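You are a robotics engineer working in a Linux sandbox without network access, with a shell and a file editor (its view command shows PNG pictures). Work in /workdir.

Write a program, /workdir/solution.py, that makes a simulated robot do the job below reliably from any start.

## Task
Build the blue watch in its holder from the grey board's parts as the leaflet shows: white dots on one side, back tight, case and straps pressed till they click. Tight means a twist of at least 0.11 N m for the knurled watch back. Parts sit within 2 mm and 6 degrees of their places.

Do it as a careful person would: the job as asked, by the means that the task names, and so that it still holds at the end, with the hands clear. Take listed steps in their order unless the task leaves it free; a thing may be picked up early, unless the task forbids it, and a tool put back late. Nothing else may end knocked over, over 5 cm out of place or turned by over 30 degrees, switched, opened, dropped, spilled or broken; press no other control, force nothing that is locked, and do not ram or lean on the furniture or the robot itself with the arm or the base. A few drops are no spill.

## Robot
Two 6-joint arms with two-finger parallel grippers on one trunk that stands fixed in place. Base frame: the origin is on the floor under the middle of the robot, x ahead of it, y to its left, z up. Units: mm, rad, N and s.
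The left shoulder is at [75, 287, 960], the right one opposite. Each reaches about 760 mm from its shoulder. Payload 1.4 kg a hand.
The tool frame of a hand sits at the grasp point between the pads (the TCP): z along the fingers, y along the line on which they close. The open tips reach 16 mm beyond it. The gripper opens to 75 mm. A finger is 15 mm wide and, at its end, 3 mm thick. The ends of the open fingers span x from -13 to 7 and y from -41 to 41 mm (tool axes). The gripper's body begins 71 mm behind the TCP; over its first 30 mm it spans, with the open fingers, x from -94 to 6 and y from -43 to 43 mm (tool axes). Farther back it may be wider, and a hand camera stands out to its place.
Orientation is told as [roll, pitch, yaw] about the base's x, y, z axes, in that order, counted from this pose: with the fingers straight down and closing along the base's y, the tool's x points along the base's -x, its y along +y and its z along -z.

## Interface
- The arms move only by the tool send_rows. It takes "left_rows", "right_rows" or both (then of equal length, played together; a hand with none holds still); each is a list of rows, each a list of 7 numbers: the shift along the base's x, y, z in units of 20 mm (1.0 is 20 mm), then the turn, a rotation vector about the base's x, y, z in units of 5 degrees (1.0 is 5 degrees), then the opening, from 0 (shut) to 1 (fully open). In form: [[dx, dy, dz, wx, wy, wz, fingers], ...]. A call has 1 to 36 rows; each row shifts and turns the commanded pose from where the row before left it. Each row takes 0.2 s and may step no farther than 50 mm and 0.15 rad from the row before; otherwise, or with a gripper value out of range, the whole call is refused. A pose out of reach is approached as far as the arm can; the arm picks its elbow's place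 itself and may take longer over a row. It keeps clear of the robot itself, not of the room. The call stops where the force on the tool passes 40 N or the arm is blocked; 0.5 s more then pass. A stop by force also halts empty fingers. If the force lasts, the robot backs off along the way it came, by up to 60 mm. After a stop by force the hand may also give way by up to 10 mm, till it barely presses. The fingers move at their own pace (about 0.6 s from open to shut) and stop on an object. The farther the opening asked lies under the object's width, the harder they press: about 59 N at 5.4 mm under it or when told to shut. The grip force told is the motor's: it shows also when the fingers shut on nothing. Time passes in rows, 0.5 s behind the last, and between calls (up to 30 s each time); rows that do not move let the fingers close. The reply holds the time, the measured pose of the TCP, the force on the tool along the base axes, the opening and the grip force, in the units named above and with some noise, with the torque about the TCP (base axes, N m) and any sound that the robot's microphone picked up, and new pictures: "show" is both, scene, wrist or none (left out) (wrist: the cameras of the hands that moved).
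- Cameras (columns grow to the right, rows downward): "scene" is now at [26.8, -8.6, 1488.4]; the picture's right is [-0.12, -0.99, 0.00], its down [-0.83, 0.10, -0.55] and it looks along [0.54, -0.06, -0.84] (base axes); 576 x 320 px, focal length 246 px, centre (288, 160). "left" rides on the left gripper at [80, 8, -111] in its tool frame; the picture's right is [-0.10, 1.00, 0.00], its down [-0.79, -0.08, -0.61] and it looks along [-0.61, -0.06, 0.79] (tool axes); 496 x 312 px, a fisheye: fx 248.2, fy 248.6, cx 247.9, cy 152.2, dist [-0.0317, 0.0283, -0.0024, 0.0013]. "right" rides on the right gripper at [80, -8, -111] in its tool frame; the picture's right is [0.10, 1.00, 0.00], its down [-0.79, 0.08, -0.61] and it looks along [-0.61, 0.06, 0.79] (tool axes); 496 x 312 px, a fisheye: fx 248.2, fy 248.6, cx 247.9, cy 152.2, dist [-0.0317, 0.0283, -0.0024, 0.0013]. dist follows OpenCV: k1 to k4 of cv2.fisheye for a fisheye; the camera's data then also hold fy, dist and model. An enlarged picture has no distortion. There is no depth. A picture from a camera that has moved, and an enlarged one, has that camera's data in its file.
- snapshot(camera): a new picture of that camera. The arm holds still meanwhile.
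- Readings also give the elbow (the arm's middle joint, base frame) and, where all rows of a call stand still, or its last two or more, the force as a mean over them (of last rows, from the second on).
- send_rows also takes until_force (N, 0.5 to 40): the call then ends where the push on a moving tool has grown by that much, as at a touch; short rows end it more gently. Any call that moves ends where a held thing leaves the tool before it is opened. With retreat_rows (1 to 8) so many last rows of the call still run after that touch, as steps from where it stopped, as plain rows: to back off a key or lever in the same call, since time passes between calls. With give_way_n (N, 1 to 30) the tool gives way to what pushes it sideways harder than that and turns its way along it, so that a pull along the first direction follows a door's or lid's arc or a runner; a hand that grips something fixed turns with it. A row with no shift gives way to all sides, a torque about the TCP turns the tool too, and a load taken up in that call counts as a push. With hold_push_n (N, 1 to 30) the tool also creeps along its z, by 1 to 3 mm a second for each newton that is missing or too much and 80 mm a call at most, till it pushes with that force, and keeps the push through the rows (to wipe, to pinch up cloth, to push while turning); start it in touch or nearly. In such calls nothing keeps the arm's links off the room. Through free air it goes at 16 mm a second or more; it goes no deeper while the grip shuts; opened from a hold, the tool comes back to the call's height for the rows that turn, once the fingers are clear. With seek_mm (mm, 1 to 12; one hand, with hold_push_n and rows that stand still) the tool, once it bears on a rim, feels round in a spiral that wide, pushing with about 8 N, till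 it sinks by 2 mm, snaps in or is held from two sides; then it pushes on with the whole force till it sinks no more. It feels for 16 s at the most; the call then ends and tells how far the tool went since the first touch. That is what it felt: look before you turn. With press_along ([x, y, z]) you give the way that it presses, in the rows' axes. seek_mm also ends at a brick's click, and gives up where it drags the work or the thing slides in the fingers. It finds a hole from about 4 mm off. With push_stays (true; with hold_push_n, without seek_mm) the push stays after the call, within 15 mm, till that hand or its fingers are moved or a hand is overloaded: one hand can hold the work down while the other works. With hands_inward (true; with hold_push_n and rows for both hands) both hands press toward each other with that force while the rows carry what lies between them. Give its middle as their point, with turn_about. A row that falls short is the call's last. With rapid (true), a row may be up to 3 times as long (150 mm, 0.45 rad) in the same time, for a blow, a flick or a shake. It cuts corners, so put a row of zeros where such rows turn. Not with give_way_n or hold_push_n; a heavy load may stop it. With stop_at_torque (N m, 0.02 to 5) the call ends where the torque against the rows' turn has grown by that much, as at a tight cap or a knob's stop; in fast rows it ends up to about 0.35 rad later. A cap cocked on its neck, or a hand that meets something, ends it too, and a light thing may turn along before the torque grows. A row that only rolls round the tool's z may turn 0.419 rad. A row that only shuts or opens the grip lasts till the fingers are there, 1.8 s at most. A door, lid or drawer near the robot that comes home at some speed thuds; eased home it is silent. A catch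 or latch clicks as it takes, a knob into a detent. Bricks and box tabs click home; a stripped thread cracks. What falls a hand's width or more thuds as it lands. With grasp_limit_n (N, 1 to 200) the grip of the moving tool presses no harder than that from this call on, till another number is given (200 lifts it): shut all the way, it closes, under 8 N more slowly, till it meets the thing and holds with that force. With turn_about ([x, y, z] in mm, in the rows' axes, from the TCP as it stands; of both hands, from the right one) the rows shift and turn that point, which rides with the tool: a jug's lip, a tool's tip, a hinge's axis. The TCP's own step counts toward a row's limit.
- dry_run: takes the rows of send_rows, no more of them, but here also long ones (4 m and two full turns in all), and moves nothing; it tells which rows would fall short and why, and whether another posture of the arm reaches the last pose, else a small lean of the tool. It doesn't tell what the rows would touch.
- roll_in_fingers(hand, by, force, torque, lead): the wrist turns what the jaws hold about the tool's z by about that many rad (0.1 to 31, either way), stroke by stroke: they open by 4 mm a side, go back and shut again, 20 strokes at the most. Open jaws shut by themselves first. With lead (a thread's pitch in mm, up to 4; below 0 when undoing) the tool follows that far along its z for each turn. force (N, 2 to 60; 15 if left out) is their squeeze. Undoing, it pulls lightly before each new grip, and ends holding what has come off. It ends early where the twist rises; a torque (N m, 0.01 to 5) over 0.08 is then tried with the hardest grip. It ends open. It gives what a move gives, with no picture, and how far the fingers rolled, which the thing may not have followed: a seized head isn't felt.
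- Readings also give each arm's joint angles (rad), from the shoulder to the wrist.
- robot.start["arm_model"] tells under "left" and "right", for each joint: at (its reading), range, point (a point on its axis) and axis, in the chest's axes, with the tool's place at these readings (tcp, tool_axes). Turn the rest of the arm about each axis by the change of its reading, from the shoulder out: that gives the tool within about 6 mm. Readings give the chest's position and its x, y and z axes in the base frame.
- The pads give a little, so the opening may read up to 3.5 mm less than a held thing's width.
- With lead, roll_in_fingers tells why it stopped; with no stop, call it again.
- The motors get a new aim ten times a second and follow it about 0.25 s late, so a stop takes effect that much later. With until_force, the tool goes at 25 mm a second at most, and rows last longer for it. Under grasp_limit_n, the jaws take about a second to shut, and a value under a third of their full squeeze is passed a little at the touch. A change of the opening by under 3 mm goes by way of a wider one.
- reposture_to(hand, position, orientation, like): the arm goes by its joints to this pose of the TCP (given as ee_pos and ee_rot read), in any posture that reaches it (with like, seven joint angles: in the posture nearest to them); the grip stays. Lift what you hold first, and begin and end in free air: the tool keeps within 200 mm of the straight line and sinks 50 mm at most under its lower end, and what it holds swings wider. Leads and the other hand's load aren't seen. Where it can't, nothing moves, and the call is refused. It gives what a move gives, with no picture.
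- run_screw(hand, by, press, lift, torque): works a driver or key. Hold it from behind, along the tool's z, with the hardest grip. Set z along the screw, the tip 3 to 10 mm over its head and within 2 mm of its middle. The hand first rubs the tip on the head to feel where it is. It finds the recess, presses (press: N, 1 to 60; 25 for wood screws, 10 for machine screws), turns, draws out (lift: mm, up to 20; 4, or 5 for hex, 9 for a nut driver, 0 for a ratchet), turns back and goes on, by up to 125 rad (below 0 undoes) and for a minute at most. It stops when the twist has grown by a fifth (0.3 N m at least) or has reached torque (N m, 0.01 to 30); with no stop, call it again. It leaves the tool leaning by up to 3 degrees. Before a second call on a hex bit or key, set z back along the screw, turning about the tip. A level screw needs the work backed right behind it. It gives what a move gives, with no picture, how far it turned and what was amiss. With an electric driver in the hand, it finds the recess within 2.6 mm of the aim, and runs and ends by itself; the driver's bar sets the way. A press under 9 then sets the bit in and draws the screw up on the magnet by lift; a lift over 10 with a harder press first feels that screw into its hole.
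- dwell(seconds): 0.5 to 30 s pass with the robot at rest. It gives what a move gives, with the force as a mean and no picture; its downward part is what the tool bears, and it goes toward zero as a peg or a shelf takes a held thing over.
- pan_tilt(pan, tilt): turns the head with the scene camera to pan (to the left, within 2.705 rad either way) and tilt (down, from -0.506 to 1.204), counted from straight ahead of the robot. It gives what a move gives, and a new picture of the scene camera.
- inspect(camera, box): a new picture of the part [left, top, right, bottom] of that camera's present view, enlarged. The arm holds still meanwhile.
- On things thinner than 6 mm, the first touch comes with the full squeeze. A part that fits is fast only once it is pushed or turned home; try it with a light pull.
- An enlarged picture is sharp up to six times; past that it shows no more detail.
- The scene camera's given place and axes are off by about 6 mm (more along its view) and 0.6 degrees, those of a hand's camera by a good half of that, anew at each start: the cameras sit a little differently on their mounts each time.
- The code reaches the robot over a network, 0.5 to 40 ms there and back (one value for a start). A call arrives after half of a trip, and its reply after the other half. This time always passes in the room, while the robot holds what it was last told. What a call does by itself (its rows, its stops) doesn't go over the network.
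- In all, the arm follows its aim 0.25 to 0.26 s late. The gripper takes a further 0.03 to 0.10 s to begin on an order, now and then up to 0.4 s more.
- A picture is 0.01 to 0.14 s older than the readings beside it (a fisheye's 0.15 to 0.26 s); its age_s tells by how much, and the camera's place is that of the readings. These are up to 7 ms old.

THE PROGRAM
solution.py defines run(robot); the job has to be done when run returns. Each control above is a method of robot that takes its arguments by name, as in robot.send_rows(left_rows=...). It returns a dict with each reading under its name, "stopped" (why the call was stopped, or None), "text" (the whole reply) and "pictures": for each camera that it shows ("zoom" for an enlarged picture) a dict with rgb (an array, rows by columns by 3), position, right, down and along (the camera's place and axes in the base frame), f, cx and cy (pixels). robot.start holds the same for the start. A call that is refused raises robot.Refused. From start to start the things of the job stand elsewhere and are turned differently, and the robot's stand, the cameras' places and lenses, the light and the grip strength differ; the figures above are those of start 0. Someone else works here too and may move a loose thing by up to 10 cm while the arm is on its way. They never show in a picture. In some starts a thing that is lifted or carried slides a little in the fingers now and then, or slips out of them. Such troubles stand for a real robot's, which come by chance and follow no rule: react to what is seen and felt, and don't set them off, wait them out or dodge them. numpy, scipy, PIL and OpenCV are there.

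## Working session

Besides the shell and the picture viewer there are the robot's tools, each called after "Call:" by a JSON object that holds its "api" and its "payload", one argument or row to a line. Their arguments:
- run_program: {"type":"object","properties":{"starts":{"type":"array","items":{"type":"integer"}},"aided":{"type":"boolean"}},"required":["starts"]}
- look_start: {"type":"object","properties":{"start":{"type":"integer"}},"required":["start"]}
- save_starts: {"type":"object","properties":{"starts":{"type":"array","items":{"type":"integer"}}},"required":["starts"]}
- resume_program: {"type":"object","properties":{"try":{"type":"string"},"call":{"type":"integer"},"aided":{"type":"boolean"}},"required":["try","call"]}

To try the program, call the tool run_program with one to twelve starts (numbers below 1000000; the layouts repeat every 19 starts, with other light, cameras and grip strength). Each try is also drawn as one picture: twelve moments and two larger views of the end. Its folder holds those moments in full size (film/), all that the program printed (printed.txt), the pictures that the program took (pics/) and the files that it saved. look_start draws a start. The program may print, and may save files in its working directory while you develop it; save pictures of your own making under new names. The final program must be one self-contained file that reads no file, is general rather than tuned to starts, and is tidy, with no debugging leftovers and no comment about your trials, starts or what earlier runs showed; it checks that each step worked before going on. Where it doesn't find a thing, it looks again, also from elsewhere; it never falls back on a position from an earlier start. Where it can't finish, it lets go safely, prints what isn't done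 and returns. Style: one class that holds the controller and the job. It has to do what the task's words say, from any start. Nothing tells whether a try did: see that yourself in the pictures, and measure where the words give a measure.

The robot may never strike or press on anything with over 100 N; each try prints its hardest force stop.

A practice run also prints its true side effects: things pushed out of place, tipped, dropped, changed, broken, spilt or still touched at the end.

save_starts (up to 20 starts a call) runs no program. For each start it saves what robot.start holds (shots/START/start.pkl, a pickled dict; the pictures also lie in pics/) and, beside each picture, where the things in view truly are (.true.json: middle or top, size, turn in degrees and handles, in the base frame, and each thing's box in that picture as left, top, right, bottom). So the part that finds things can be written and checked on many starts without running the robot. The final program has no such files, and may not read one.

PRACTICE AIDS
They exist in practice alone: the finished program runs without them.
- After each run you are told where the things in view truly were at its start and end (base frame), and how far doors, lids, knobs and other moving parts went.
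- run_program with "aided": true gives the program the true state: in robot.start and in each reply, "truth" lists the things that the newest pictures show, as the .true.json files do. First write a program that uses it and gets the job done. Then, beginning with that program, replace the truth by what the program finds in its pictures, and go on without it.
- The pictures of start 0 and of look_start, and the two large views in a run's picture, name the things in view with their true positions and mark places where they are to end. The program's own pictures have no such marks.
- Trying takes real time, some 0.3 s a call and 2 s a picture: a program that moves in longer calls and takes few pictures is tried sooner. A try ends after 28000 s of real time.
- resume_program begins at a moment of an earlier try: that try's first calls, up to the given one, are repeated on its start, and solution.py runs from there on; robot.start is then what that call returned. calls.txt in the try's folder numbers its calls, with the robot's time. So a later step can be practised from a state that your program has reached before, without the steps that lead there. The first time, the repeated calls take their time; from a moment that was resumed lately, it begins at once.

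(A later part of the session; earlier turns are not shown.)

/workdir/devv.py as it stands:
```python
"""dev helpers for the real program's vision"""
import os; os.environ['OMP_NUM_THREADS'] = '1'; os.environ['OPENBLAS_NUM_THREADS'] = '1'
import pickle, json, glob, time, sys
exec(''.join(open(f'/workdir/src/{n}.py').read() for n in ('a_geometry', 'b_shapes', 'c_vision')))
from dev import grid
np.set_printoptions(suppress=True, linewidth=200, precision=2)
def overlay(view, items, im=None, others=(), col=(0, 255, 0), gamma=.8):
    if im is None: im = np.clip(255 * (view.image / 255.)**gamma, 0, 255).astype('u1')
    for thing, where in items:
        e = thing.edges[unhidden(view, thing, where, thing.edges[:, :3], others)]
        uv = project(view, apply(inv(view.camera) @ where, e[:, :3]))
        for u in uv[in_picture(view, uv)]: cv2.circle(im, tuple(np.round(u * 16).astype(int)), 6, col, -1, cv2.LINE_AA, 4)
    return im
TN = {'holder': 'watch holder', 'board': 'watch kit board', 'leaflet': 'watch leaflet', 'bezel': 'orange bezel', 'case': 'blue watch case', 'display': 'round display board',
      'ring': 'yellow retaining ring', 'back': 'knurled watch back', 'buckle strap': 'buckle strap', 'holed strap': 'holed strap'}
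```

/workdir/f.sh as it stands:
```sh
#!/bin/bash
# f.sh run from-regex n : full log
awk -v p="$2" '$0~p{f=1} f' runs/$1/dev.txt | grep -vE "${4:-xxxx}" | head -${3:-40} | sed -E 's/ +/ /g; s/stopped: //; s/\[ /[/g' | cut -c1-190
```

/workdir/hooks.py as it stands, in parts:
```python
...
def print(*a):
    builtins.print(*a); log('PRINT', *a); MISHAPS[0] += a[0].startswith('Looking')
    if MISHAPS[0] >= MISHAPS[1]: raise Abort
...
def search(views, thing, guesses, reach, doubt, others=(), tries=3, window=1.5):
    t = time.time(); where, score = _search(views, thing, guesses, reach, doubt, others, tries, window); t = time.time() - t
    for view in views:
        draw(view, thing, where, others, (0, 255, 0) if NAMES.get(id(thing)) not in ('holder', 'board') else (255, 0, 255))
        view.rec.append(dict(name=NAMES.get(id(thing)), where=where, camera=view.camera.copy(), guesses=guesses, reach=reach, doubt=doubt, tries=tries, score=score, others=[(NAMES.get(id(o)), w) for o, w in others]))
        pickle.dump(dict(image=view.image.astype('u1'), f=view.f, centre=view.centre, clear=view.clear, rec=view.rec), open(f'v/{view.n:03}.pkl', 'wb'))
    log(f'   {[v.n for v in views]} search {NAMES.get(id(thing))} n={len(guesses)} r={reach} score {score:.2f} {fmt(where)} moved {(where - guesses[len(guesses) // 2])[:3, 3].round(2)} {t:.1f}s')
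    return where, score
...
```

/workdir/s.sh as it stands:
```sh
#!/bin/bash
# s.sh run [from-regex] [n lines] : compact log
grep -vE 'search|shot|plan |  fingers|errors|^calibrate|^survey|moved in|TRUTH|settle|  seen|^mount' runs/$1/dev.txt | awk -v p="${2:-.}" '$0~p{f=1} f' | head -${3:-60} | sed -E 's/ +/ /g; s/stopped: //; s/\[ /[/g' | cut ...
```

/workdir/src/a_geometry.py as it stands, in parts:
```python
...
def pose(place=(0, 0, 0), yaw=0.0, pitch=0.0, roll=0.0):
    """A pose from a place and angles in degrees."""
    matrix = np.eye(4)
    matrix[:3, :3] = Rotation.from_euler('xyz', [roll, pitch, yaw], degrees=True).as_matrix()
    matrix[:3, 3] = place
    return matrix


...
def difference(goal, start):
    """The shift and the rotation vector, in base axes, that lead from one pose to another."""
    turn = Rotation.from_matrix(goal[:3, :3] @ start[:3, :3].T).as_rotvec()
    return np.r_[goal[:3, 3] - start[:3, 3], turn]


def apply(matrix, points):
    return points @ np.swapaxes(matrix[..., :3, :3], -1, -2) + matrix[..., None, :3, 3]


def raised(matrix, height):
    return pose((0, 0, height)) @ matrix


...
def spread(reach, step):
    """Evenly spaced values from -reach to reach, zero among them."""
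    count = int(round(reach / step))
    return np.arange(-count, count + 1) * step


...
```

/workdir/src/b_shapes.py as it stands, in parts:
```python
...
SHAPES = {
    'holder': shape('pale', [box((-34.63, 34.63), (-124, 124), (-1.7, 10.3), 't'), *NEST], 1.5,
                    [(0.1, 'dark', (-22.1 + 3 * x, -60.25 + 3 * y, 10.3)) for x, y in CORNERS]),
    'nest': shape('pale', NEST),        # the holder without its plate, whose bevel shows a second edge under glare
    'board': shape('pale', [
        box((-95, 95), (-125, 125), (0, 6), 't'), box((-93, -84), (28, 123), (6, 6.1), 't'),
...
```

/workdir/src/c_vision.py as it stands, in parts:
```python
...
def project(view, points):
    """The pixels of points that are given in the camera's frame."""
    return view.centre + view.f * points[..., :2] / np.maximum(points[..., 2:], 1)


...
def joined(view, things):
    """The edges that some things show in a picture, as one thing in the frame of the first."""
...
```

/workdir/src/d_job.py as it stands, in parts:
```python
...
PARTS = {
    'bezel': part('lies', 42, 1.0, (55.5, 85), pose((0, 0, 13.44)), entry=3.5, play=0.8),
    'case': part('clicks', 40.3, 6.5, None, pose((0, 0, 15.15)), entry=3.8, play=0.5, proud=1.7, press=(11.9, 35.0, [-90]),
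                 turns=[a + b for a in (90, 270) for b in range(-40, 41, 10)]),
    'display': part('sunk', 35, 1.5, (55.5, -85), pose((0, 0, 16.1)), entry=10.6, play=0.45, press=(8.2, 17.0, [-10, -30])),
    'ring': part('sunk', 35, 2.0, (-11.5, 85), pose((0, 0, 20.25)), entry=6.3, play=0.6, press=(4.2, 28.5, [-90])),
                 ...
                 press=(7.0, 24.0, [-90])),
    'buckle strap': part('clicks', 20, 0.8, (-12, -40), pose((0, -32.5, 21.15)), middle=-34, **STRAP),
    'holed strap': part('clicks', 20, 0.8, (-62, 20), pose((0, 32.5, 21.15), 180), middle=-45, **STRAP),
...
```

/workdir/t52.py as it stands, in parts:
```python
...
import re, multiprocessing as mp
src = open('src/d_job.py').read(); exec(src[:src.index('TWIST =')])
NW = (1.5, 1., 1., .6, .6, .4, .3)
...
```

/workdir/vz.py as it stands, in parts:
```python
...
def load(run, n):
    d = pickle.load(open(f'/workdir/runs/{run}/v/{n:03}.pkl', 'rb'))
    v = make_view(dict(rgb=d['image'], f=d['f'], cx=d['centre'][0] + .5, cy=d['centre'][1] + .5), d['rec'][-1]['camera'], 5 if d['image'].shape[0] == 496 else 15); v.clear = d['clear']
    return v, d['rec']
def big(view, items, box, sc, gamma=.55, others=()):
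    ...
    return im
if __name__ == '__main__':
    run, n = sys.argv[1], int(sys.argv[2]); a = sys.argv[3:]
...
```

```bash
cd /workdir && time python3 t52.py 'runs/04[12]_start*' 'display|ring' | cut -c1-125
```

```text
1.0   display [-0.1 -0.1 0.3 0.3 -0.6 -1.6]      -> [-0.1 -0.1 0.3 0.4 -0.6 -1.5]      1.86  802.0], -91.0, 0)
1.0   ring [-0.3 -0.4 0. 0.2 0.1 -0. ]        -> [-0.2 -0.4 0.1 0.2 0.1 0.1]        1.61  804.0], -44.0, 0)
1.10  display [-0.1 -0.4 0.3 0.4 -0. 0.8]        -> [-0.1 -0.4 0.3 0.3 -0.1 0.9]       1.90  802.0], -88.0, 0)
1.10  ring [-0.4 -0.2 -0. 0. 0.1 -0. ]        -> [-0.4 -0.3 0. -0.2 -0.1 0.1]       1.58  804.0], 119.0, 0)
1.14  display [-0.5 0.1 0.4 0.2 -0.2 0.2]        -> [-0.4 -0.1 0.3 0.2 -0.3 0.3]       1.80  802.0], -89.0, 0)
1.14  ring [-0.3 0.1 0.2 0.2 0.1 -0. ]        -> [-0.3 -0.1 0.1 0. -0.2 0. ]        1.55  804.0], 120.0, 0)
1.15  display [-0.1 -0.4 0.5 1. -0.2 1. ]        -> [-0. -0.5 0.3 0.3 -0.3 0.9]        1.96  802.0], -88.0, 0)
1.15  ring [-0.1 0.4 0. 0.1 0.1 -0. ]         -> [-0.1 0.3 0.1 0. -0.1 0.1]         1.69  804.0], -117.0, 0)
1.16  display [ 0.1 -0. 1.6 5.2 3.8 -0.1]        -> [ 0.1 -0.3 1.5 4.4 3.9 -0.2]       1.88  803.0], -90.0, 5)
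1.16  display [ 0.3 -0.2 1.3 4.3 3.5 0.1]        -> [ 0.2 -0.3 1.4 4.2 3.6 -0. ]       1.91  803.0], -90.0, 5)
1.16  display [-0.1 -0.8 1.7 3.3 3.6 -0.2]       -> [ 0.1 -0.4 1.5 4. 3.7 -0.3]        1.90  803.0], -90.0, 5)
1.16  display [ 0. -0.1 1.6 4.7 3.5 -0. ]        -> [ 0.1 -0.4 1.5 4.2 3.4 -0.1]       1.90  803.0], -90.0, 5)
1.16  display [ 0. -0.2 1.5 4.3 3.4 -0.1]        -> [ 0.1 -0.4 1.5 3.9 3.2 -0.1]       1.92  803.0], -89.0, 5)
1.16  display [ 0.2 -0.2 1.4 4.1 3.2 0.1]        -> [ 0.1 -0.3 1.5 3.9 3.4 -0.2]       1.91  803.0], -89.0, 5)
1.16  display [ 0.2 -0.3 1.3 3.9 3.3 0. ]        -> [ 0.1 -0.4 1.5 3.9 3.3 -0.2]       1.92  803.0], -89.0, 5)
1.16  display [ 0. -0.2 1.5 4. 3.3 -0.3]         -> [ 0. -0.4 1.5 3.8 3.3 -0.3]        1.89  803.0], -89.0, 5)
1.16  display [ 0.2 -0.3 0.3 0.2 -0.3 5. ]       -> [ 0.2 -0.5 0.2 0. -0.3 5. ]        1.95  802.0], -85.0, 0)
1.16  display [ 0.4 0.2 0.2 0.1 -0.3 1.1]        -> [ 0.4 0. 0.2 -0. -0.2 1. ]         1.94  802.0], -88.0, 0)
1.16  ring [-0.1 0.3 0.2 0.2 -0. -0. ]        -> [-0.1 0.1 0.1 -0.1 -0.1 -0. ]      1.58  804.0], 58.0, 0)
1.17  display [-0.6 0.2 0.4 0.4 -0.3 -0.9]       -> [-0.5 0. 0.4 0.3 -0.4 -1. ]        1.85  802.0], -91.0, 0)
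1.17  ring [ 0.1 -0.2 0.1 -0. -0.1 -0. ]      -> [ 0.1 -0.3 0. -0.2 -0.2 0. ]       1.56  804.0], 120.0, 0)
1.2   display [-0.2 0.7 2. -3.4 -1.9 0.3]        -> [-0.2 0.6 1.9 -3.6 -1.9 -0.1]      1.72  803.0], -89.0, 5)
1.2   display [-0.1 0.6 1.9 -3.4 -1.8 0.2]       -> [-0.2 0.6 1.9 -3.4 -1.7 -0.3]      1.72  803.0], -89.0, 5)
1.2   display [-0.2 0.6 1.9 -3.5 -1.7 0.1]       -> [-0.2 0.3 1.4 -3.3 -4.1 0.2]       1.78  803.0], -89.0, 5)
1.2   display [-0.2 0.5 1.9 -3.4 -1.8 0. ]       -> [-0.2 0.5 1.9 -3.6 -1.7 -0.4]      1.70  803.0], -90.0, 5)
1.2   display [-0.2 0.4 0.3 0.4 -0.4 5.4]        -> [-0.2 0.4 0.3 0.4 -0.3 5. ]        1.82  802.0], -84.0, 0)
1.2   display [-0.2 0.5 0.4 0.2 -0.3 3.3]        -> [-0.1 0.4 0.3 0.4 -0.3 3.7]        1.77  802.0], -85.0, 0)
1.2   display [-0.3 0.6 0.3 0.2 -0.4 1.9]        -> [-0.2 0.5 0.3 0.4 -0.3 2.4]        1.80  802.0], -87.0, 0)
1.2   ring [-0. -0.1 0. 0.1 0.1 -0. ]         -> [-0. -0.2 0. 0.2 0.1 0. ]          1.64  804.0], -30.0, 0)
1.4   display [-0. -0.2 0.4 0.6 -0.2 -0.2]       -> [ 0. -0.3 0.4 0.4 -0.4 -0.3]       1.97  802.0], -90.0, 0)
1.4   ring [ 0.1 0.2 0.1 0. -0. -0. ]         -> [ 0.2 0.1 0.1 0.1 -0.1 0. ]        1.67  804.0], -105.0, 0)
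1.5   display [-0.5 0. 0.4 0.3 -0.6 -3. ]        -> [-0.5 0.1 0.4 0.4 -0.4 -3. ]       1.81  802.0], -93.0, 0)
1.5   display [-0.6 0.1 0.4 0.4 -0.6 -2. ]       -> [-0.6 0.1 0.4 0.4 -0.5 -2. ]       1.84  802.0], -92.0, 0)
1.5   ring [-0.2 -0.1 0.1 0.1 -0. -0. ]       -> [-0.2 -0.2 0.1 0. 0.1 0. ]         1.58  804.0], 60.0, 0)
1.8   display [-0.1 1.2 0.3 0. -0.4 -2.4]        -> [-0.2 0.2 0.3 0.3 -0.3 -2.2]       1.92  802.0], -92.0, 0)
1.8   display [-0.5 -0. 0.3 0.4 -0.1 0.2]        -> [-0.4 -0.1 0.3 0.3 -0.2 0.2]       1.95  802.0], -89.0, 0)
1.8   ring [-0.2 0.1 0.1 0.2 0. -0. ]         -> [-0.3 0. 0.1 0.1 -0. -0. ]         1.58  804.0], -96.0, 0)
1.9   display [-0. -0.4 0.3 0.4 -0.3 0.2]        -> [-0.1 -0.5 0.3 0.4 -0.1 0.2]       1.90  802.0], -89.0, 0)
1.9   ring [-0. 0.1 0.1 0.1 -0. -0. ]         -> [-0. 0.1 0.1 0.1 0.2 0. ]          1.61  804.0], -122.0, 0)
2.1   display [-0.3 -0.2 0.4 0.5 -0.2 0.6]       -> [-0.3 -0.2 0.3 0.4 -0.2 0.5]       1.85  802.0], -89.0, 0)
2.20  display [0.1 0. 1.4 4. 3.4 1.5]            -> [ 0.1 -0.1 1.3 3.7 3.4 1.4]        1.89  803.0], -88.0, 5)
2.20  display [ 0.3 -0.2 0.3 0.4 -0.2 1.4]       -> [ 0.3 -0.2 0.3 0.5 -0.1 1.5]       1.95  802.0], -88.0, 0)
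2.22  display [-0.4 0.1 0.4 -0.1 -0.1 -6.6]      -> [-0.5 0.2 0.4 0. -0. -6.5]         1.91  802.0], -96.0, 0)
2.22  display [-0.3 0.3 0.3 0.4 -0.3 -4.4]       -> [-0.3 0.3 0.4 0.4 -0.3 -4.4]       1.94  802.0], -94.0, 0)
2.22  display [-0.1 0.4 0.3 0.3 -0.2 -4.1]       -> [-0.1 0.4 0.4 0.4 -0.2 -4. ]       1.91  802.0], -93.0, 0)
2.22  display [-0.2 0.2 0.2 0.4 -0.1 -2.2]       -> [-0.2 0.2 0.4 0.3 -0.2 -2.1]       1.94  802.0], -92.0, 0)
2.23  display [-0.4 0.1 0.4 0.3 -0.2 -7.4]       -> [-0.4 0.1 0.3 0.4 -0.1 -7.4]       1.88  802.0], -97.0, 0)
2.23  display [-0.4 -0. 0.3 0.3 -0.1 0.5]        -> [-0.4 -0.1 0.3 0.3 -0.1 0.5]       1.97  802.0], -89.0, 0)
2.24  display [-0.1 0.6 1.6 -4. -2.1 -5.4]       -> [-0.1 0.4 1.5 -4.3 -2. -5.7]       1.87  803.0], -95.0, 5)
2.24  display [-0.1 0.4 1.4 -4.4 -2.1 -5.7]      -> [-0.1 0.3 1.5 -4.5 -2.2 -5.7]      1.90  803.0], -95.0, 5)
2.24  display [-0.2 0.4 1.4 -4.3 -2.2 -5.8]      -> [-0.2 0.4 1.5 -4.3 -2.1 -5.9]      1.89  803.0], -95.0, 5)
2.24  display [-0.3 0.4 1.5 -4.7 -2.4 -6.2]      -> [-0.3 0.3 1.5 -4.7 -2.4 -6.3]      1.91  803.0], -95.0, 5)
2.24  display [-0.3 0.4 1.5 -4.6 -2.4 -6.3]      -> [-0.3 0.3 1.6 -4.7 -2.4 -6.4]      1.90  803.0], -96.0, 5)
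2.24  display [-0.3 0.4 1.5 -4.6 -2.4 -6.4]      -> [-0.3 0.3 1.5 -4.7 -2.4 -6.5]      1.86  803.0], -96.0, 5)
2.24  display [-0.4 0.4 1.6 -4.6 -2.4 -6.7]      -> [-0.4 0.4 1.6 -4.5 -2.4 -6.7]      1.88  803.0], -97.0, 5)
2.24  display [-0.4 0.4 1.6 -4.6 -2.4 -6.8]      -> [-0.4 0.3 1.6 -4.7 -2.3 -6.9]      1.89  803.0], -97.0, 5)
2.26  display [-0. -0.3 0.2 0.3 -0.4 -0.4]       -> [ 0. -0.5 0.2 0.1 -0.4 -0.5]       1.85  802.0], -90.0, 0)
2.30  display [-0.1 0.2 0.5 -0. -0.1 -0.1]       -> [ 0. -0.1 0.3 0.3 0.2 -0.1]        1.89  802.0], -89.0, 0)
2.32  display [ 0.3 0.1 0.3 0.5 -0.3 -0.5]       -> [ 0.4 0.1 0.3 0.4 -0.3 -0.6]       1.90  802.0], -90.0, 0)
2.33  display [ 0.3 -0.1 0.3 0.4 -0.1 -0.1]      -> [ 0.3 -0.2 0.3 0.4 -0.2 -0.1]      1.83  802.0], -90.0, 0)
2.36  display [ 0.2 0.3 1.3 -2.5 1.6 2.4]        -> [ 0.2 0.3 1.3 -2.4 1.7 2.5]        1.83  803.0], -87.0, 5)
2.36  display [ 0.2 0.3 0.3 0.3 -0.1 2.2]        -> [ 0.3 0.3 0.3 0.3 -0.3 2.2]        1.90  802.0], -88.0, 0)
2.36  display [-0.1 0.4 0.3 0.4 -0.2 -0.2]       -> [-0. 0.4 0.3 0.4 -0.4 -0.2]        1.94  802.0], -90.0, 0)
2.37  display [ 0.1 0.2 0.3 0.3 -0.3 -0.1]       -> [ 0.1 0.2 0.3 0.3 -0.3 -0.1]       1.94  802.0], -90.0, 0)
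real	6m49.864s
user	12m10.307s
sys	0m4.932s
```

```bash
cd /workdir && ./f.sh 041_start10 '^drop_in holed' 24 'fingers|plan'; cat t30.py | head -12
```

```text
drop_in holed strap @call 960 t=1617.3 real 2097
 [134] search None n=7 r=15 score 0.80 [423.94 97.21 780.96] rpy[0.2 -0.1 -0.3] moved [1.66 1.21 -0.74] 0.5s
 [134] search holed strap n=1 r=2.5 score 2.07 [420.18 126.85 825.51] rpy[-0.6 0.1 178.7] moved [0.13 -0.2 3.74] 0.1s
 seen [-2.96 -1.21 22.66 0.57 -0.15 -0.28] case [0.31 -0.44 0. ] rpy[0. 0. -0.5]
 settle True in 2: miss [-0.19 0. -0.67 -0.31 0.05 0.4 ] F 0.7
 [135] search None n=1 r=5 score 0.70 [421.71 95.71 781.6 ] rpy[-0. 0. -0.4] moved [-0.57 -0.28 -0.1 ] 0.1s
 [135] search holed strap n=1 r=2.5 score 2.06 [424. 128.52 811.9 ] rpy[-0.6 0. 178.6] moved [0.07 0.2 0.26] 0.1s
 seen [0.86 0.47 9.05 0.61 -0.02 -0.37] case [0.31 -0.44 0. ] rpy[0. 0. -0.5]
 settle True in 3: miss [0.2 0.02 0.38 -0.53 -0.37 1.05] F -0.2
 [136] search None n=1 r=5 score 0.69 [422.14 95.37 781.72] rpy[0. -0. -0.4] moved [-0.14 -0.63 0.02] 0.1s
 [136] search holed strap n=1 r=2.5 score 2.02 [423.12 128.76 809.55] rpy[-0.6 -0.1 177.9] moved [0.01 0.08 0.13] 0.1s
 seen [-0.02 0.71 6.7 0.59 0.09 -1.09] case [0.31 -0.44 0. ] rpy[0. 0. -0.5]
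 settle True in 2: miss [-0.04 0.11 0.79 -0.36 0.22 -0.74] F -0.4
 [137] search None n=1 r=5 score 0.69 [422.32 96. 781.62] rpy[-0. -0. -0.4] moved [0.04 0. -0.08] 0.1s
 [137] search holed strap n=1 r=2.5 score 2.00 [423.18 127.99 809.33] rpy[-0.4 0.7 179.7] moved [0.03 0.07 0.17] 0.1s
 seen [0.04 -0.07 6.48 0.42 -0.74 0.68] case [0.31 -0.44 0. ] rpy[0. 0. -0.5]
 release [423.18 127.99 809.33] rpy[-0.4 0.7 179.7] F -0.4
 moved in release [-0.2 -0. -0.1 -0. 0. 0.2]
examine holed strap @call 975 t=1632.2 real 2116
 [138] search holder n=3 r=12 score 1.78 [421.43 96.38 781.15] rpy[0.4 1.5 -0.3] moved [-0.85 0.38 -0.55] 1.0s
 [138] search closed case n=1 r=3 score 1.59 [422.31 95.59 796.92] rpy[-0. -0.1 -1. ] moved [0.04 -0.41 0.07] 0.2s
 seen case [0.04 -0.41 0. ] rpy[0. 0. -0.6]
 [139] search holder n=3 r=12 score 2.20 [421.9 94.67 781.89] rpy[-0.5 -0.9 -1. ] moved [-0.38 -1.33 0.19] 0.7s
 [139] search closed case n=1 r=3 score 1.46 [422.42 95.51 796.87] rpy[0. 0. -1.2] moved [0.15 -0.49 0.02] 0.1s
from vz import *
import re
def moved(solids, shift):
    return [SimpleNamespace(**{**vars(s), 'low': s.low + shift, 'high': s.high + shift, 'at': getattr(s, 'at', 0) + shift[:2]}) for s in solids]
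def joined(base, items):
    return SimpleNamespace(**{**vars(base), 'solids': base.solids + [s for t, sh in items for s in moved(t.solids, sh)],
                              'edges': np.vstack([base.edges] + [t.edges + np.r_[sh, 0, 0, 0] for t, sh in items])})
ims=[]
for d in sorted(glob.glob('runs/040_start*')):
    L = open(d + '/dev.txt').read().split('\n')
    for part in sys.argv[1:]:
      for i, l in enumerate(L):
```

```bash
cd /workdir && cat > t53.py <<'EOF'
"""replays the strap registration with holder or nest"""
from vz import *
import re, multiprocessing as mp
src = open('src/d_job.py').read(); exec(src[:src.index('TWIST =')])
def blocks(pat):
    for d in sorted(glob.glob(pat)):
        L = open(d + '/dev.txt').read()
        for m in re.finditer(r'^drop_in (\w+ strap) @(.*?)^\w', L, re.S | re.M):
            ns = [int(x) for x in re.findall(r'\[(\d+)\] search (?:None|holder)', m[2])]
            c = re.search(r'case \[(.*?)\] rpy\[(.*?)\]', m[2])
            if c: yield d[5:], m[1], sorted(set(ns)), [float(x) for x in c[1].split()], float(c[2].split()[2])
def run(a):
    r, name, ns, cxy, cyaw = a; out = []
    for n in ns[:4]:
        v, rec = load(r, n); H = rec[0]; v.camera = H['camera']; known = H['guesses'][len(H['guesses']) // 2]
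        S = [x for x in rec if x['name'] == name][0]
        strap = [(SHAPES[name], H['camera'] @ inv(S['camera']) @ S['where'])]
        sh = known @ pose(cxy, cyaw)
        things = [(SHAPES['bezel'], known @ PARTS['bezel'].seat)] + [(SHAPES[k], sh @ PARTS[k].seat) for k in ['case', 'back'] + ['buckle strap'] * (name == 'holed strap')]
        row = []
        for base in ('holder', 'nest'):
            watch = joined(v, [(SHAPES[base], known), *things])
            w, s = search([v], watch, [raised(known, z) for z in spread(3, 1)], 15 if n == ns[0] else 5, (2, 2, 1, .5, .5, .5), strap, 4, .6)
            at = PARTS[name].seat; row.append(np.r_[difference(w @ at, H['where'] @ at)[:3], s])
        out.append(row)
    return np.array(out)
if __name__ == '__main__':
    B = list(blocks(sys.argv[1]))
    with mp.Pool() as p: R = p.map(run, B)
    for b, r in sorted(zip(B, R), key=lambda x: x[0][1]):
        print(b[0][2:].replace('_start', '.').ljust(5), b[1][:6], *('| z ' + ' '.join(f'{x:4.1f}' for x in r[:, k, 2]).ljust(19) + ' y ' + ' '.join(f'{x:4.1f}' for x in r[:, k, 1]).ljust(19) + f' s{r[:, k, 3].min():.2f}' for k in (0, 1)))
EOF
time python3 t53.py 'runs/041_start*'
```

```text
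1.0   buckle | z  0.0 -0.1  0.1  0.1 y -0.0 -0.0 -0.0  0.0 s0.75 | z  0.1 -0.2  0.1  0.1 y  0.0 -0.1  0.0  0.0 s0.70
1.10  buckle | z -0.0  0.4  1.1 -0.5 y  0.0  0.1  0.2 -0.1 s0.80 | z  0.1  1.5  1.0  0.2 y  0.0  0.2  0.1  0.0 s0.77
1.14  buckle | z  0.0 -0.1  0.0      y  0.0 -0.1 -0.0      s0.77 | z  0.2 -0.0  0.0      y  0.0 -0.1 -0.0      s0.74
1.15  buckle | z  0.0  0.0  0.1      y  0.0  0.0  0.0      s0.80 | z  0.1  0.0  0.1      y  0.0  0.0  0.0      s0.76
1.16  buckle | z -0.0 -0.1 -0.1      y -0.0 -0.1 -0.1      s0.77 | z -0.1 -0.3 -0.3      y -0.1 -0.2 -0.2      s0.73
1.17  buckle | z -0.0  0.1 -0.0  0.0 y  0.0  0.0  0.0  0.0 s0.79 | z  0.1  0.1  0.0  0.1 y  0.0  0.0  0.0  0.0 s0.75
1.2   buckle | z  0.0  0.1  0.1      y  0.0  0.1  0.1      s0.79 | z  0.3  0.3  0.2      y  0.0  0.1  0.1      s0.75
1.4   buckle | z  0.0 -0.0  0.0 -0.1 y  0.0 -0.1 -0.0 -0.1 s0.80 | z  0.2  0.2  0.0  0.0 y  0.0 -0.1 -0.0 -0.1 s0.76
1.5   buckle | z -0.0  0.2  0.0  0.0 y -0.0  0.2  0.1  0.0 s0.79 | z -0.1 -0.1 -0.1 -0.0 y  0.0  0.0 -0.0 -0.0 s0.75
1.8   buckle | z  0.0  0.0  0.2 -0.0 y  0.0  0.0  0.1  0.0 s0.78 | z  0.2  0.1  0.2  0.1 y  0.0  0.0  0.0 -0.0 s0.75
1.9   buckle | z -0.0 -0.4 -0.1 -0.0 y -0.0 -0.3 -0.1 -0.0 s0.81 | z -0.1 -0.5 -0.3 -0.2 y -0.0 -0.4 -0.2 -0.1 s0.77
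1.0   holed  | z  0.2  0.2  0.3  0.2 y  0.1  0.3  0.4  0.3 s0.76 | z -0.2  0.4 -0.3 -0.1 y -0.2  0.4 -0.3  0.1 s0.71
1.10  holed  | z  0.5  0.3  0.4  0.3 y  0.5  0.3  0.3  0.3 s0.67 | z  0.6 -0.2  0.3 -0.1 y  0.4 -0.2  0.2 -0.2 s0.60
1.14  holed  | z  0.2  0.3  0.2      y  0.2  0.3  0.2      s0.74 | z -0.0  0.3  0.3      y -0.1  0.3  0.2      s0.69
1.15  holed  | z -0.1  0.0 -1.8 -0.1 y -0.1  0.0 -1.4 -0.1 s0.68 | z -0.3 -0.2  1.1 -0.4 y -0.3 -0.2  1.0 -0.3 s0.63
1.16  holed  | z  0.3 -1.7 -1.7  0.1 y  0.4 -1.4 -1.3  0.1 s0.69 | z -1.3 -1.3 -0.5 -0.5 y -0.9 -1.0 -0.4 -0.4 s0.61
1.17  holed  | z  0.2  1.6  1.3  1.2 y  0.3  1.6  1.2  1.1 s0.67 | z  0.3  2.0  1.6  1.8 y  0.1  1.8  1.4  1.5 s0.60
1.2   holed  | z  0.1 -0.0  0.2      y  0.2  0.1  0.2      s0.77 | z  0.0  0.0  0.1      y  0.1  0.1  0.1      s0.73
1.4   holed  | z  0.0  0.1  0.0      y  0.2  0.2  0.1      s0.80 | z -0.4 -0.4 -0.2      y -0.3 -0.4 -0.1      s0.75
1.5   holed  | z -0.2 -0.2  0.1  0.0 y -0.1 -0.2  0.1 -0.0 s0.77 | z -0.2 -0.3  0.0 -0.3 y -0.3 -0.3  0.0 -0.3 s0.72
1.8   holed  | z -0.0 -0.1 -0.1      y  0.0 -0.1 -0.2      s0.76 | z -0.4 -0.4  0.0      y -0.4 -0.3 -0.1      s0.72
1.9   holed  | z -0.4  0.2 -0.4      y -0.3  0.1 -0.4      s0.79 | z -0.0 -0.4 -0.5      y -0.1 -0.4 -0.5      s0.72
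real	0m32.914s
user	0m58.043s
sys	0m1.191s
```

```bash
cd /workdir && python3 - <<'EOF'
from vz import *
ims=[]
for run,n in (('042_start24',75),('042_start24',76),('042_start24',77)):
    v,rec=load(run,n)
    r=[r for r in rec if r['name']=='case'][0]; v.camera=r['camera']
    c=project(v,apply(inv(r['camera'])@r['where'],np.array([[0,0,8.]])))[0].astype(int)
    box=(c[0]-95,c[1]-95,c[0]+95,c[1]+95)
    items=[(SHAPES['case'],r['where'])]+[(SHAPES['display'],x['where']) for x in rec if x['name']=='display'][-1:]
    ims.append(np.vstack([big(v,[],box,3,.5),big(v,items,box,3,.5)]))
cv2.imwrite('/tmp/m.png',np.hstack(ims)[:,:,::-1])
EOF
./s.sh 042_start24 '^nudge' 200 | grep -E 'clicked|^nudge' | cut -c1-120; ls x*.py; cat x10.py | head -40
```

```text
nudge display 4 @call 480 t=819.8 real 1097
 clicked False F [2.6, -1.0, 5.1] tip [-0.55 1.04 9.34] rpy[0.5 0.7 -10.1]
 clicked False F [0.4, -0.1, 1.9] tip [-3.8 7.32 9.37] rpy[0.6 0.9 -9.8]
nudge display 6 @call 530 t=890.0 real 1160
 clicked False F [-1.3, -0.1, 7.3] tip [-1.2 -0.36 9.17] rpy[0.7 0.5 -10.2]
 clicked False F [-0.4, -2.7, 4.1] tip [-4.32 6.79 8.78] rpy[1. 0.7 -10.2]
nudge display 8 @call 571 t=955.4 real 1221
 clicked False F [-1.4, 0.1, 10.4] tip [-0.68 -1.1 8.01] rpy[0.1 0.5 -10.3]
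 clicked False F [1.2, -3.1, 10.0] tip [-2.02 1.75 8.09] rpy[-0. 0.3 -10.3]
nudge display 4 @call 611 t=1015.0 real 1280
 clicked False F [0.4, -1.2, 4.4] tip [0.62 -0.71 10.03] rpy[0.2 -0.3 -10.1]
 clicked False F [-1.1, -1.5, 3.5] tip [-2.29 5.07 10.14] rpy[0.6 -0. -10. ]
nudge display 6 @call 652 t=1075.0 real 1337
 clicked False F [-1.8, -0.3, 6.4] tip [-0. 0.27 8.59] rpy[0.7 0.2 -9.9]
 clicked False F [2.0, -3.2, 7.3] tip [-1.88 4.46 8.47] rpy[0.8 0.1 -10. ]
nudge display 8 @call 703 t=1146.9 real 1405
 clicked False F [1.4, -0.6, 10.1] tip [0.41 0.12 8.48] rpy[0.9 0.7 -10. ]
 clicked False F [1.4, -3.7, 7.2] tip [-1.09 2.88 8.48] rpy[0.6 0.6 -10. ]
nudge display 4 @call 756 t=1222.0 real 1481
 clicked False F [1.3, -0.7, 4.1] tip [-0.21 -0.11 9.88] rpy[0.7 -0.2 -9.6]
 clicked False F [0.0, -0.9, 3.4] tip [-2.02 3.38 9.87] rpy[0.3 -0.4 -9.6]
nudge display 6 @call 789 t=1274.6 real 1536
x0.py
x1.py
x11.py
x2.py
x3.py
x4.py
x5.py
x6.py
x7.py
x8.py
x9.py
xl.pycat: x10.py: No such file or directory
```

View /tmp/m.png

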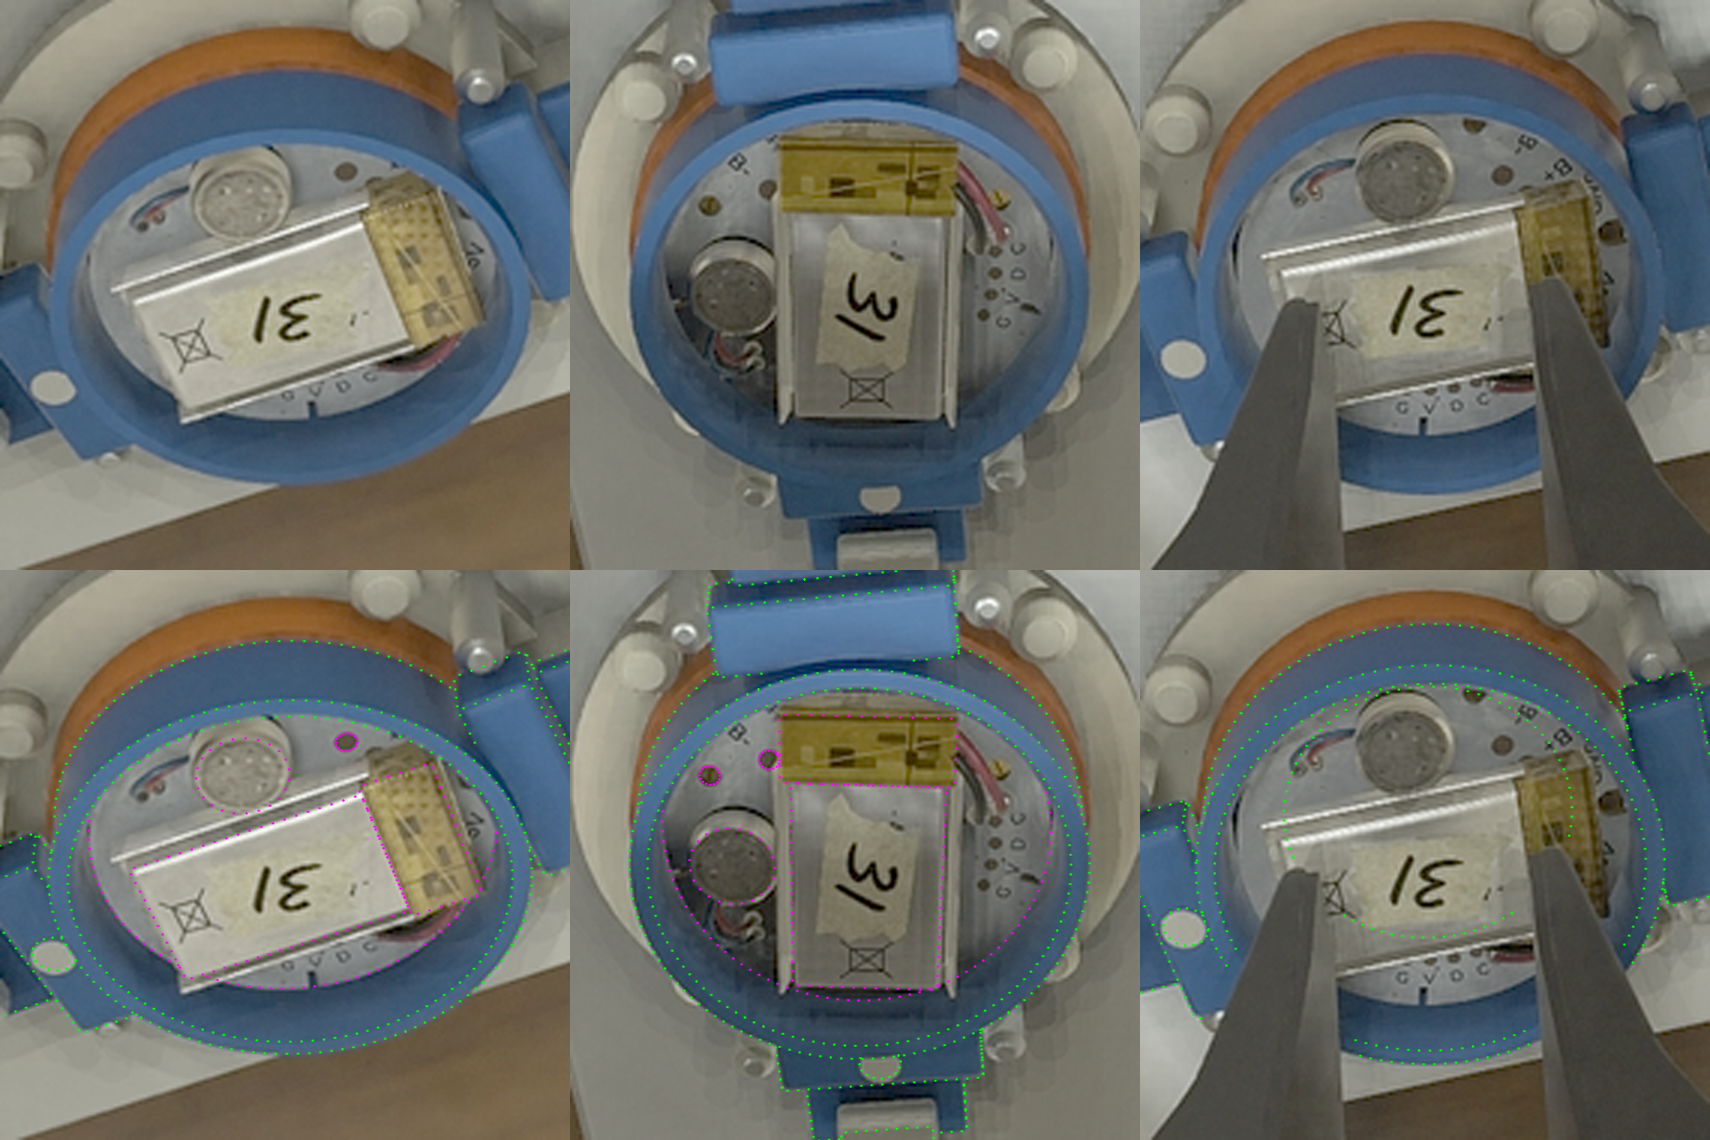

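```bash
cd /workdir && for r in 041_start2 041_start16 042_start20 042_start36; do echo $r; ./s.sh $r '^drop_in display' 200 | awk '/^(take|drop_in ring)/{exit}1' | grep -E 'release|clicked|^nudge|RESULT' | cut -c1-110; done; grep -n -A22 'def nudge' tmp/src_ctx10/d_job.py; grep -l nudge runs/0[23]*/dev.txt runs/040*/dev.txt
```

```text
041_start2
 release [409.76 162.93 810.44] rpy[-0.1 0.1 1. ] F 0.1
 RESULT False [-0.2 0.7 2. -3.4 -1.9 0.3] true (292, [409.0, 161.0, 803.0], -89.0, 5)
nudge display 6.0 @call 292 t=487.9 real 773
 clicked False F [-0.8, -0.7, 6.6] tip [-0.45 -0.86 9.32] rpy[0.3 -0.2 -9.8]
 clicked False F [0.1, -1.1, 7.4] tip [-0.5 1.37 9.1 ] rpy[0.1 -0.7 -11.7]
 RESULT False [-0.1 0.6 1.9 -3.4 -1.8 0.2] true (337, [410.0, 161.0, 803.0], -89.0, 5)
nudge display 11.0 @call 337 t=554.6 real 879
 clicked False F [-0.8, -0.6, 11.2] tip [0.04 0.54 8.8 ] rpy[0.5 1.2 -10.2]
 clicked False F [1.2, -1.3, 12.7] tip [0.23 2.22 8.68] rpy[0.4 0.6 -12.4]
 RESULT False [-0.2 0.6 1.9 -3.5 -1.7 0.1] true (386, [410.0, 161.0, 803.0], -89.0, 5)
nudge display 16.0 @call 386 t=625.4 real 967
 clicked False F [-0.7, 0.2, 16.8] tip [-1.22 -0.56 7.57] rpy[-0.5 1.7 -10.2]
 clicked False F [-0.6, -0.2, 16.1] tip [-2.34 1.77 7.41] rpy[-0.5 1.5 -12.3]
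 RESULT False [-0.2 0.5 1.9 -3.4 -1.8 0. ] true (428, [409.0, 161.0, 803.0], -90.0, 5)
nudge display 6.0 @call 428 t=688.5 real 1042
 clicked False F [-0.5, 0.7, 6.6] tip [1.9 -0.98 13.69] rpy[0.3 -0.2 -9.9]
 clicked False F [1.8, -1.8, 7.1] tip [-0.04 1.83 12.46] rpy[0.6 -0.3 -11.7]
 RESULT False [-0.2 0.4 0.3 0.4 -0.4 5.4] true (475, [410.0, 161.0, 802.0], -84.0, 0)
nudge display 6.0 @call 475 t=755.9 real 1119
 clicked False F [-0.9, -0.7, 6.1] tip [1.07 -0.26 8.16] rpy[0.5 0.4 -10.1]
 clicked False F [-1.2, 0.3, 5.7] tip [1.12 -0.99 8.19] rpy[0.4 0.7 -15.2]
 RESULT False [-0.2 0.5 0.4 0.2 -0.3 3.3] true (513, [410.0, 161.0, 802.0], -85.0, 0)
nudge display 6.0 @call 513 t=813.5 real 1199
 clicked False F [-1.0, 0.8, 6.1] tip [-0.01 -0.34 8.2 ] rpy[0.4 0.3 -10.2]
 clicked False F [-1.3, 0.4, 6.6] tip [-0.5 -0.98 7.95] rpy[0. 0.4 -13.4]
 RESULT False [-0.3 0.6 0.3 0.2 -0.4 1.9] true (549, [410.0, 161.0, 802.0], -87.0, 0)
041_start16
 release [412.63 3.15 811.51] rpy[-1.6 0.3 0.4] F -0.5
 RESULT False [0.1 -0. 1.6 5.2 3.8 -0.1] true (365, [411.0, 9.0, 803.0], -90.0, 5)
nudge display 6.0 @call 365 t=645.3 real 1015
 clicked False F [-1.0, 0.7, 6.7] tip [1.02 -0.18 10.75] rpy[0. -5.1 -9.8]
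 clicked False F [0.2, 0.3, 9.8] tip [0.84 -1.37 10.63] rpy[0.6 -4.3 -11.3]
 RESULT False [0.3 -0.2 1.3 4.3 3.5 0.1] true (414, [411.0, 9.0, 803.0], -90.0, 5)
nudge display 11.0 @call 414 t=715.8 real 1088
 clicked False F [-0.9, 0.4, 11.7] tip [0.4 -0.28 10.44] rpy[0.9 -4.9 -10.1]
 clicked False F [-1.3, 1.5, 13.3] tip [0.16 -1.08 10.25] rpy[1.6 -4.2 -12.2]
 RESULT False [-0.1 -0.8 1.7 3.3 3.6 -0.2] true (451, [410.0, 10.0, 803.0], -90.0, 5)
nudge display 16.0 @call 451 t=775.8 real 1171
 clicked False F [0.2, -0.1, 16.1] tip [1.57 -0.48 9.56] rpy[0.6 -3.7 -9.7]
 clicked False F [-0.9, 0.8, 15.7] tip [1.85 -1.14 9.41] rpy[1.1 -2.9 -11.3]
 RESULT False [0. -0.1 1.6 4.7 3.5 -0. ] true (493, [410.0, 10.0, 803.0], -90.0, 5)
nudge display 6.0 @call 493 t=840.4 real 1245
 clicked False F [1.1, -1.1, 9.2] tip [2.41 -0.53 10.6 ] rpy[0.2 -6. -9.6]
 clicked False F [0.6, 0.6, 8.6] tip [2.57 -1.22 10.71] rpy[0.8 -5.4 -11. ]
 RESULT False [0. -0.2 1.5 4.3 3.4 -0.1] true (528, [410.0, 10.0, 803.0], -89.0, 5)
nudge display 11.0 @call 528 t=894.6 real 1315
 clicked False F [-0.9, 0.6, 11.6] tip [1.15 -0.69 10.35] rpy[-0.1 -4.7 -10.3]
 clicked False F [1.0, 0.5, 13.6] tip [1.07 -1.16 10.22] rpy[0.6 -4.3 -11.5]
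 RESULT False [0.2 -0.2 1.4 4.1 3.2 0.1] true (572, [410.0, 10.0, 803.0], -89.0, 5)
nudge display 16.0 @call 572 t=960.0 real 1404
 clicked False F [-0.8, 0.1, 16.9] tip [1.6 0.12 9.34] rpy[1. -4.7 -9.8]
 clicked False F [-1.8, 1.1, 16.7] tip [1.76 -0.81 9.05] rpy[1.5 -4.1 -12.1]
 RESULT False [0.2 -0.3 1.3 3.9 3.3 0. ] true (613, [410.0, 10.0, 803.0], -89.0, 5)
nudge display 6.0 @call 613 t=1023.1 real 1497
 clicked False F [-1.8, 0.8, 6.5] tip [1.65 -0.83 11.18] rpy[0.3 -5.4 -10. ]
 clicked False F [-0.6, 1.5, 7.5] tip [1.84 -1.58 10.83] rpy[0.9 -4.6 -11.3]
 RESULT False [0. -0.2 1.5 4. 3.3 -0.3] true (653, [410.0, 10.0, 803.0], -89.0, 5)
nudge display 11.0 @call 653 t=1086.7 real 1579
 clicked False F [-1.1, 2.0, 12.3] tip [-0.72 -0.64 8.16] rpy[0.4 -3.7 -10.2]
 clicked False F [0.1, 2.7, 13.7] tip [-0.64 -2.16 8.83] rpy[1. -3.2 -11.8]
 RESULT False [0.2 -0.3 0.3 0.2 -0.3 5. ] true (713, [411.0, 10.0, 802.0], -85.0, 0)
nudge display 6.0 @call 713 t=1170.0 real 1677
 clicked False F [-0.6, 0.4, 6.1] tip [3.44 -0.98 9.74] rpy[0.2 -6.2 -9.9]
 clicked False F [-2.0, 1.7, 5.0] tip [2.74 -1.5 9.68] rpy[0.1 -6. -15. ]
 RESULT True [0.4 0.2 0.2 0.1 -0.3 1.1] true (764, [411.0, 11.0, 802.0], -88.0, 0)
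042_start20
 release [414.42 149.37 811.33] rpy[-0. -0.2 0.6] F -0.7
 RESULT False [0.1 0. 1.4 4. 3.4 1.5] true (372, [410.0, 160.0, 803.0], -88.0, 5)
nudge display 4 @call 372 t=656.4 real 918
 clicked False F [-1.4, 1.0, 4.4] tip [-1.94 0.56 8.59] rpy[-0.3 0.5 -9.3]
 clicked False F [-4.4, 1.9, 3.9] tip [0.43 -3.38 8.7 ] rpy[0. 0.7 -9.3]
 RESULT True [0.3 -0.2 0.3 0.4 -0.2 1.4] true (413, [411.0, 159.0, 802.0], -88.0, 0)
042_start36
 release [410.75 212.37 812.06] rpy[-0.3 -0.5 0.7] F 0.2
 RESULT False [0.2 0.3 1.3 -2.5 1.6 2.4] true (264, [411.0, 210.0, 803.0], -87.0, 5)
nudge display 4 @call 264 t=415.7 real 639
 clicked False F [-1.6, 1.1, 4.2] tip [-0.32 -0.17 8.29] rpy[0.2 0.4 -9.7]
 clicked False F [-1.6, -2.7, 4.9] tip [0.64 2.9 8.24] rpy[-0.3 0.7 -9.7]
 RESULT False [0.2 0.3 0.3 0.3 -0.1 2.2] true (311, [411.0, 211.0, 802.0], -88.0, 0)
nudge display 6 @call 311 t=483.2 real 734
 clicked False F [-0.6, -0.2, 6.8] tip [-0.54 0.23 7.84] rpy[-0.1 0.2 -10. ]
 clicked False F [1.5, -0.9, 7.4] tip [-0.81 0.71 7.95] rpy[-0.3 0.5 -12.8]
 RESULT True [-0.1 0.4 0.3 0.4 -0.2 -0.2] true (355, [410.0, 211.0, 802.0], -90.0, 0)
679:    def nudge(self, name, where, force):
680-        """Presses on a part that lies askew in the case, wriggles it toward its low side and turns it true."""
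681-        miss, downhill = difference(where, self.seat(name)), where[:2, 2]
682-        self.press(name, miss[2] + 10 * norm(downhill), force)
683-        start, centre, tilted = self.tool('left'), pose(where[:3, 3]), tilt_of(where) > 2
684-        shift = 4 * downhill / norm(downhill) if tilted else -miss[:2]
685-        for turn in (7, -7, 0) if tilted else (0, 0):
686-            self.move('left', centre @ pose((*shift, 0), turn - np.degrees(miss[5])) @ inv(centre) @ start, pace=1.5)
687-
688-    def stroke(self):
689-        """Grips the back and turns it, bearing down on it, till the twist rises; tells the angle turned."""
690-        bearing = np.degrees(np.arctan2(*(self.seat('back')[:3, 3] - ARM_BASE['left'])[1::-1]))
691-        tool = pose((0, 0, 3.6), bearing + STROKE / 2 - yaw_of(self.seat('back')), STROKE_LEAN) @ DOWN @ pose((-1.5, 0, -16))
692-        self.openings['left'] = PARTS['back'].width + SPARE
693-        self.travel('left', raised(self.seat('back') @ tool, 14))
694-        self.see_watch('back', 12)
695-        self.settle('left', raised(self.seat('back') @ tool, 3), 1, 1.5)
696-        self.see_watch('back', 5)
697-        self.settle('left', self.seat('back') @ tool, 0.7, 0.8, 1.0)
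698-        if not self.grip('left', 'back', self.seat('back') @ tool):
699-            raise RuntimeError('the left hand missed the back')
700-        start, centre = self.tool('left'), pose(self.seat('back')[:3, 3])
701-        path = [self.joints_for('left', centre @ pose(yaw=-turn) @ inv(centre) @ start) for turn in np.linspace(0, STROKE, 34)]
runs/035_start1/dev.txt
runs/037_start4/dev.txt
runs/038_start0/dev.txt
runs/038_start14/dev.txt
runs/038_start3/dev.txt
runs/038_start4/dev.txt
runs/038_start5/dev.txt
runs/040_start11/dev.txt
runs/040_start12/dev.txt
runs/040_start18/dev.txt
runs/040_start3/dev.txt
runs/040_start7/dev.txt
runs/040_start9/dev.txt
```

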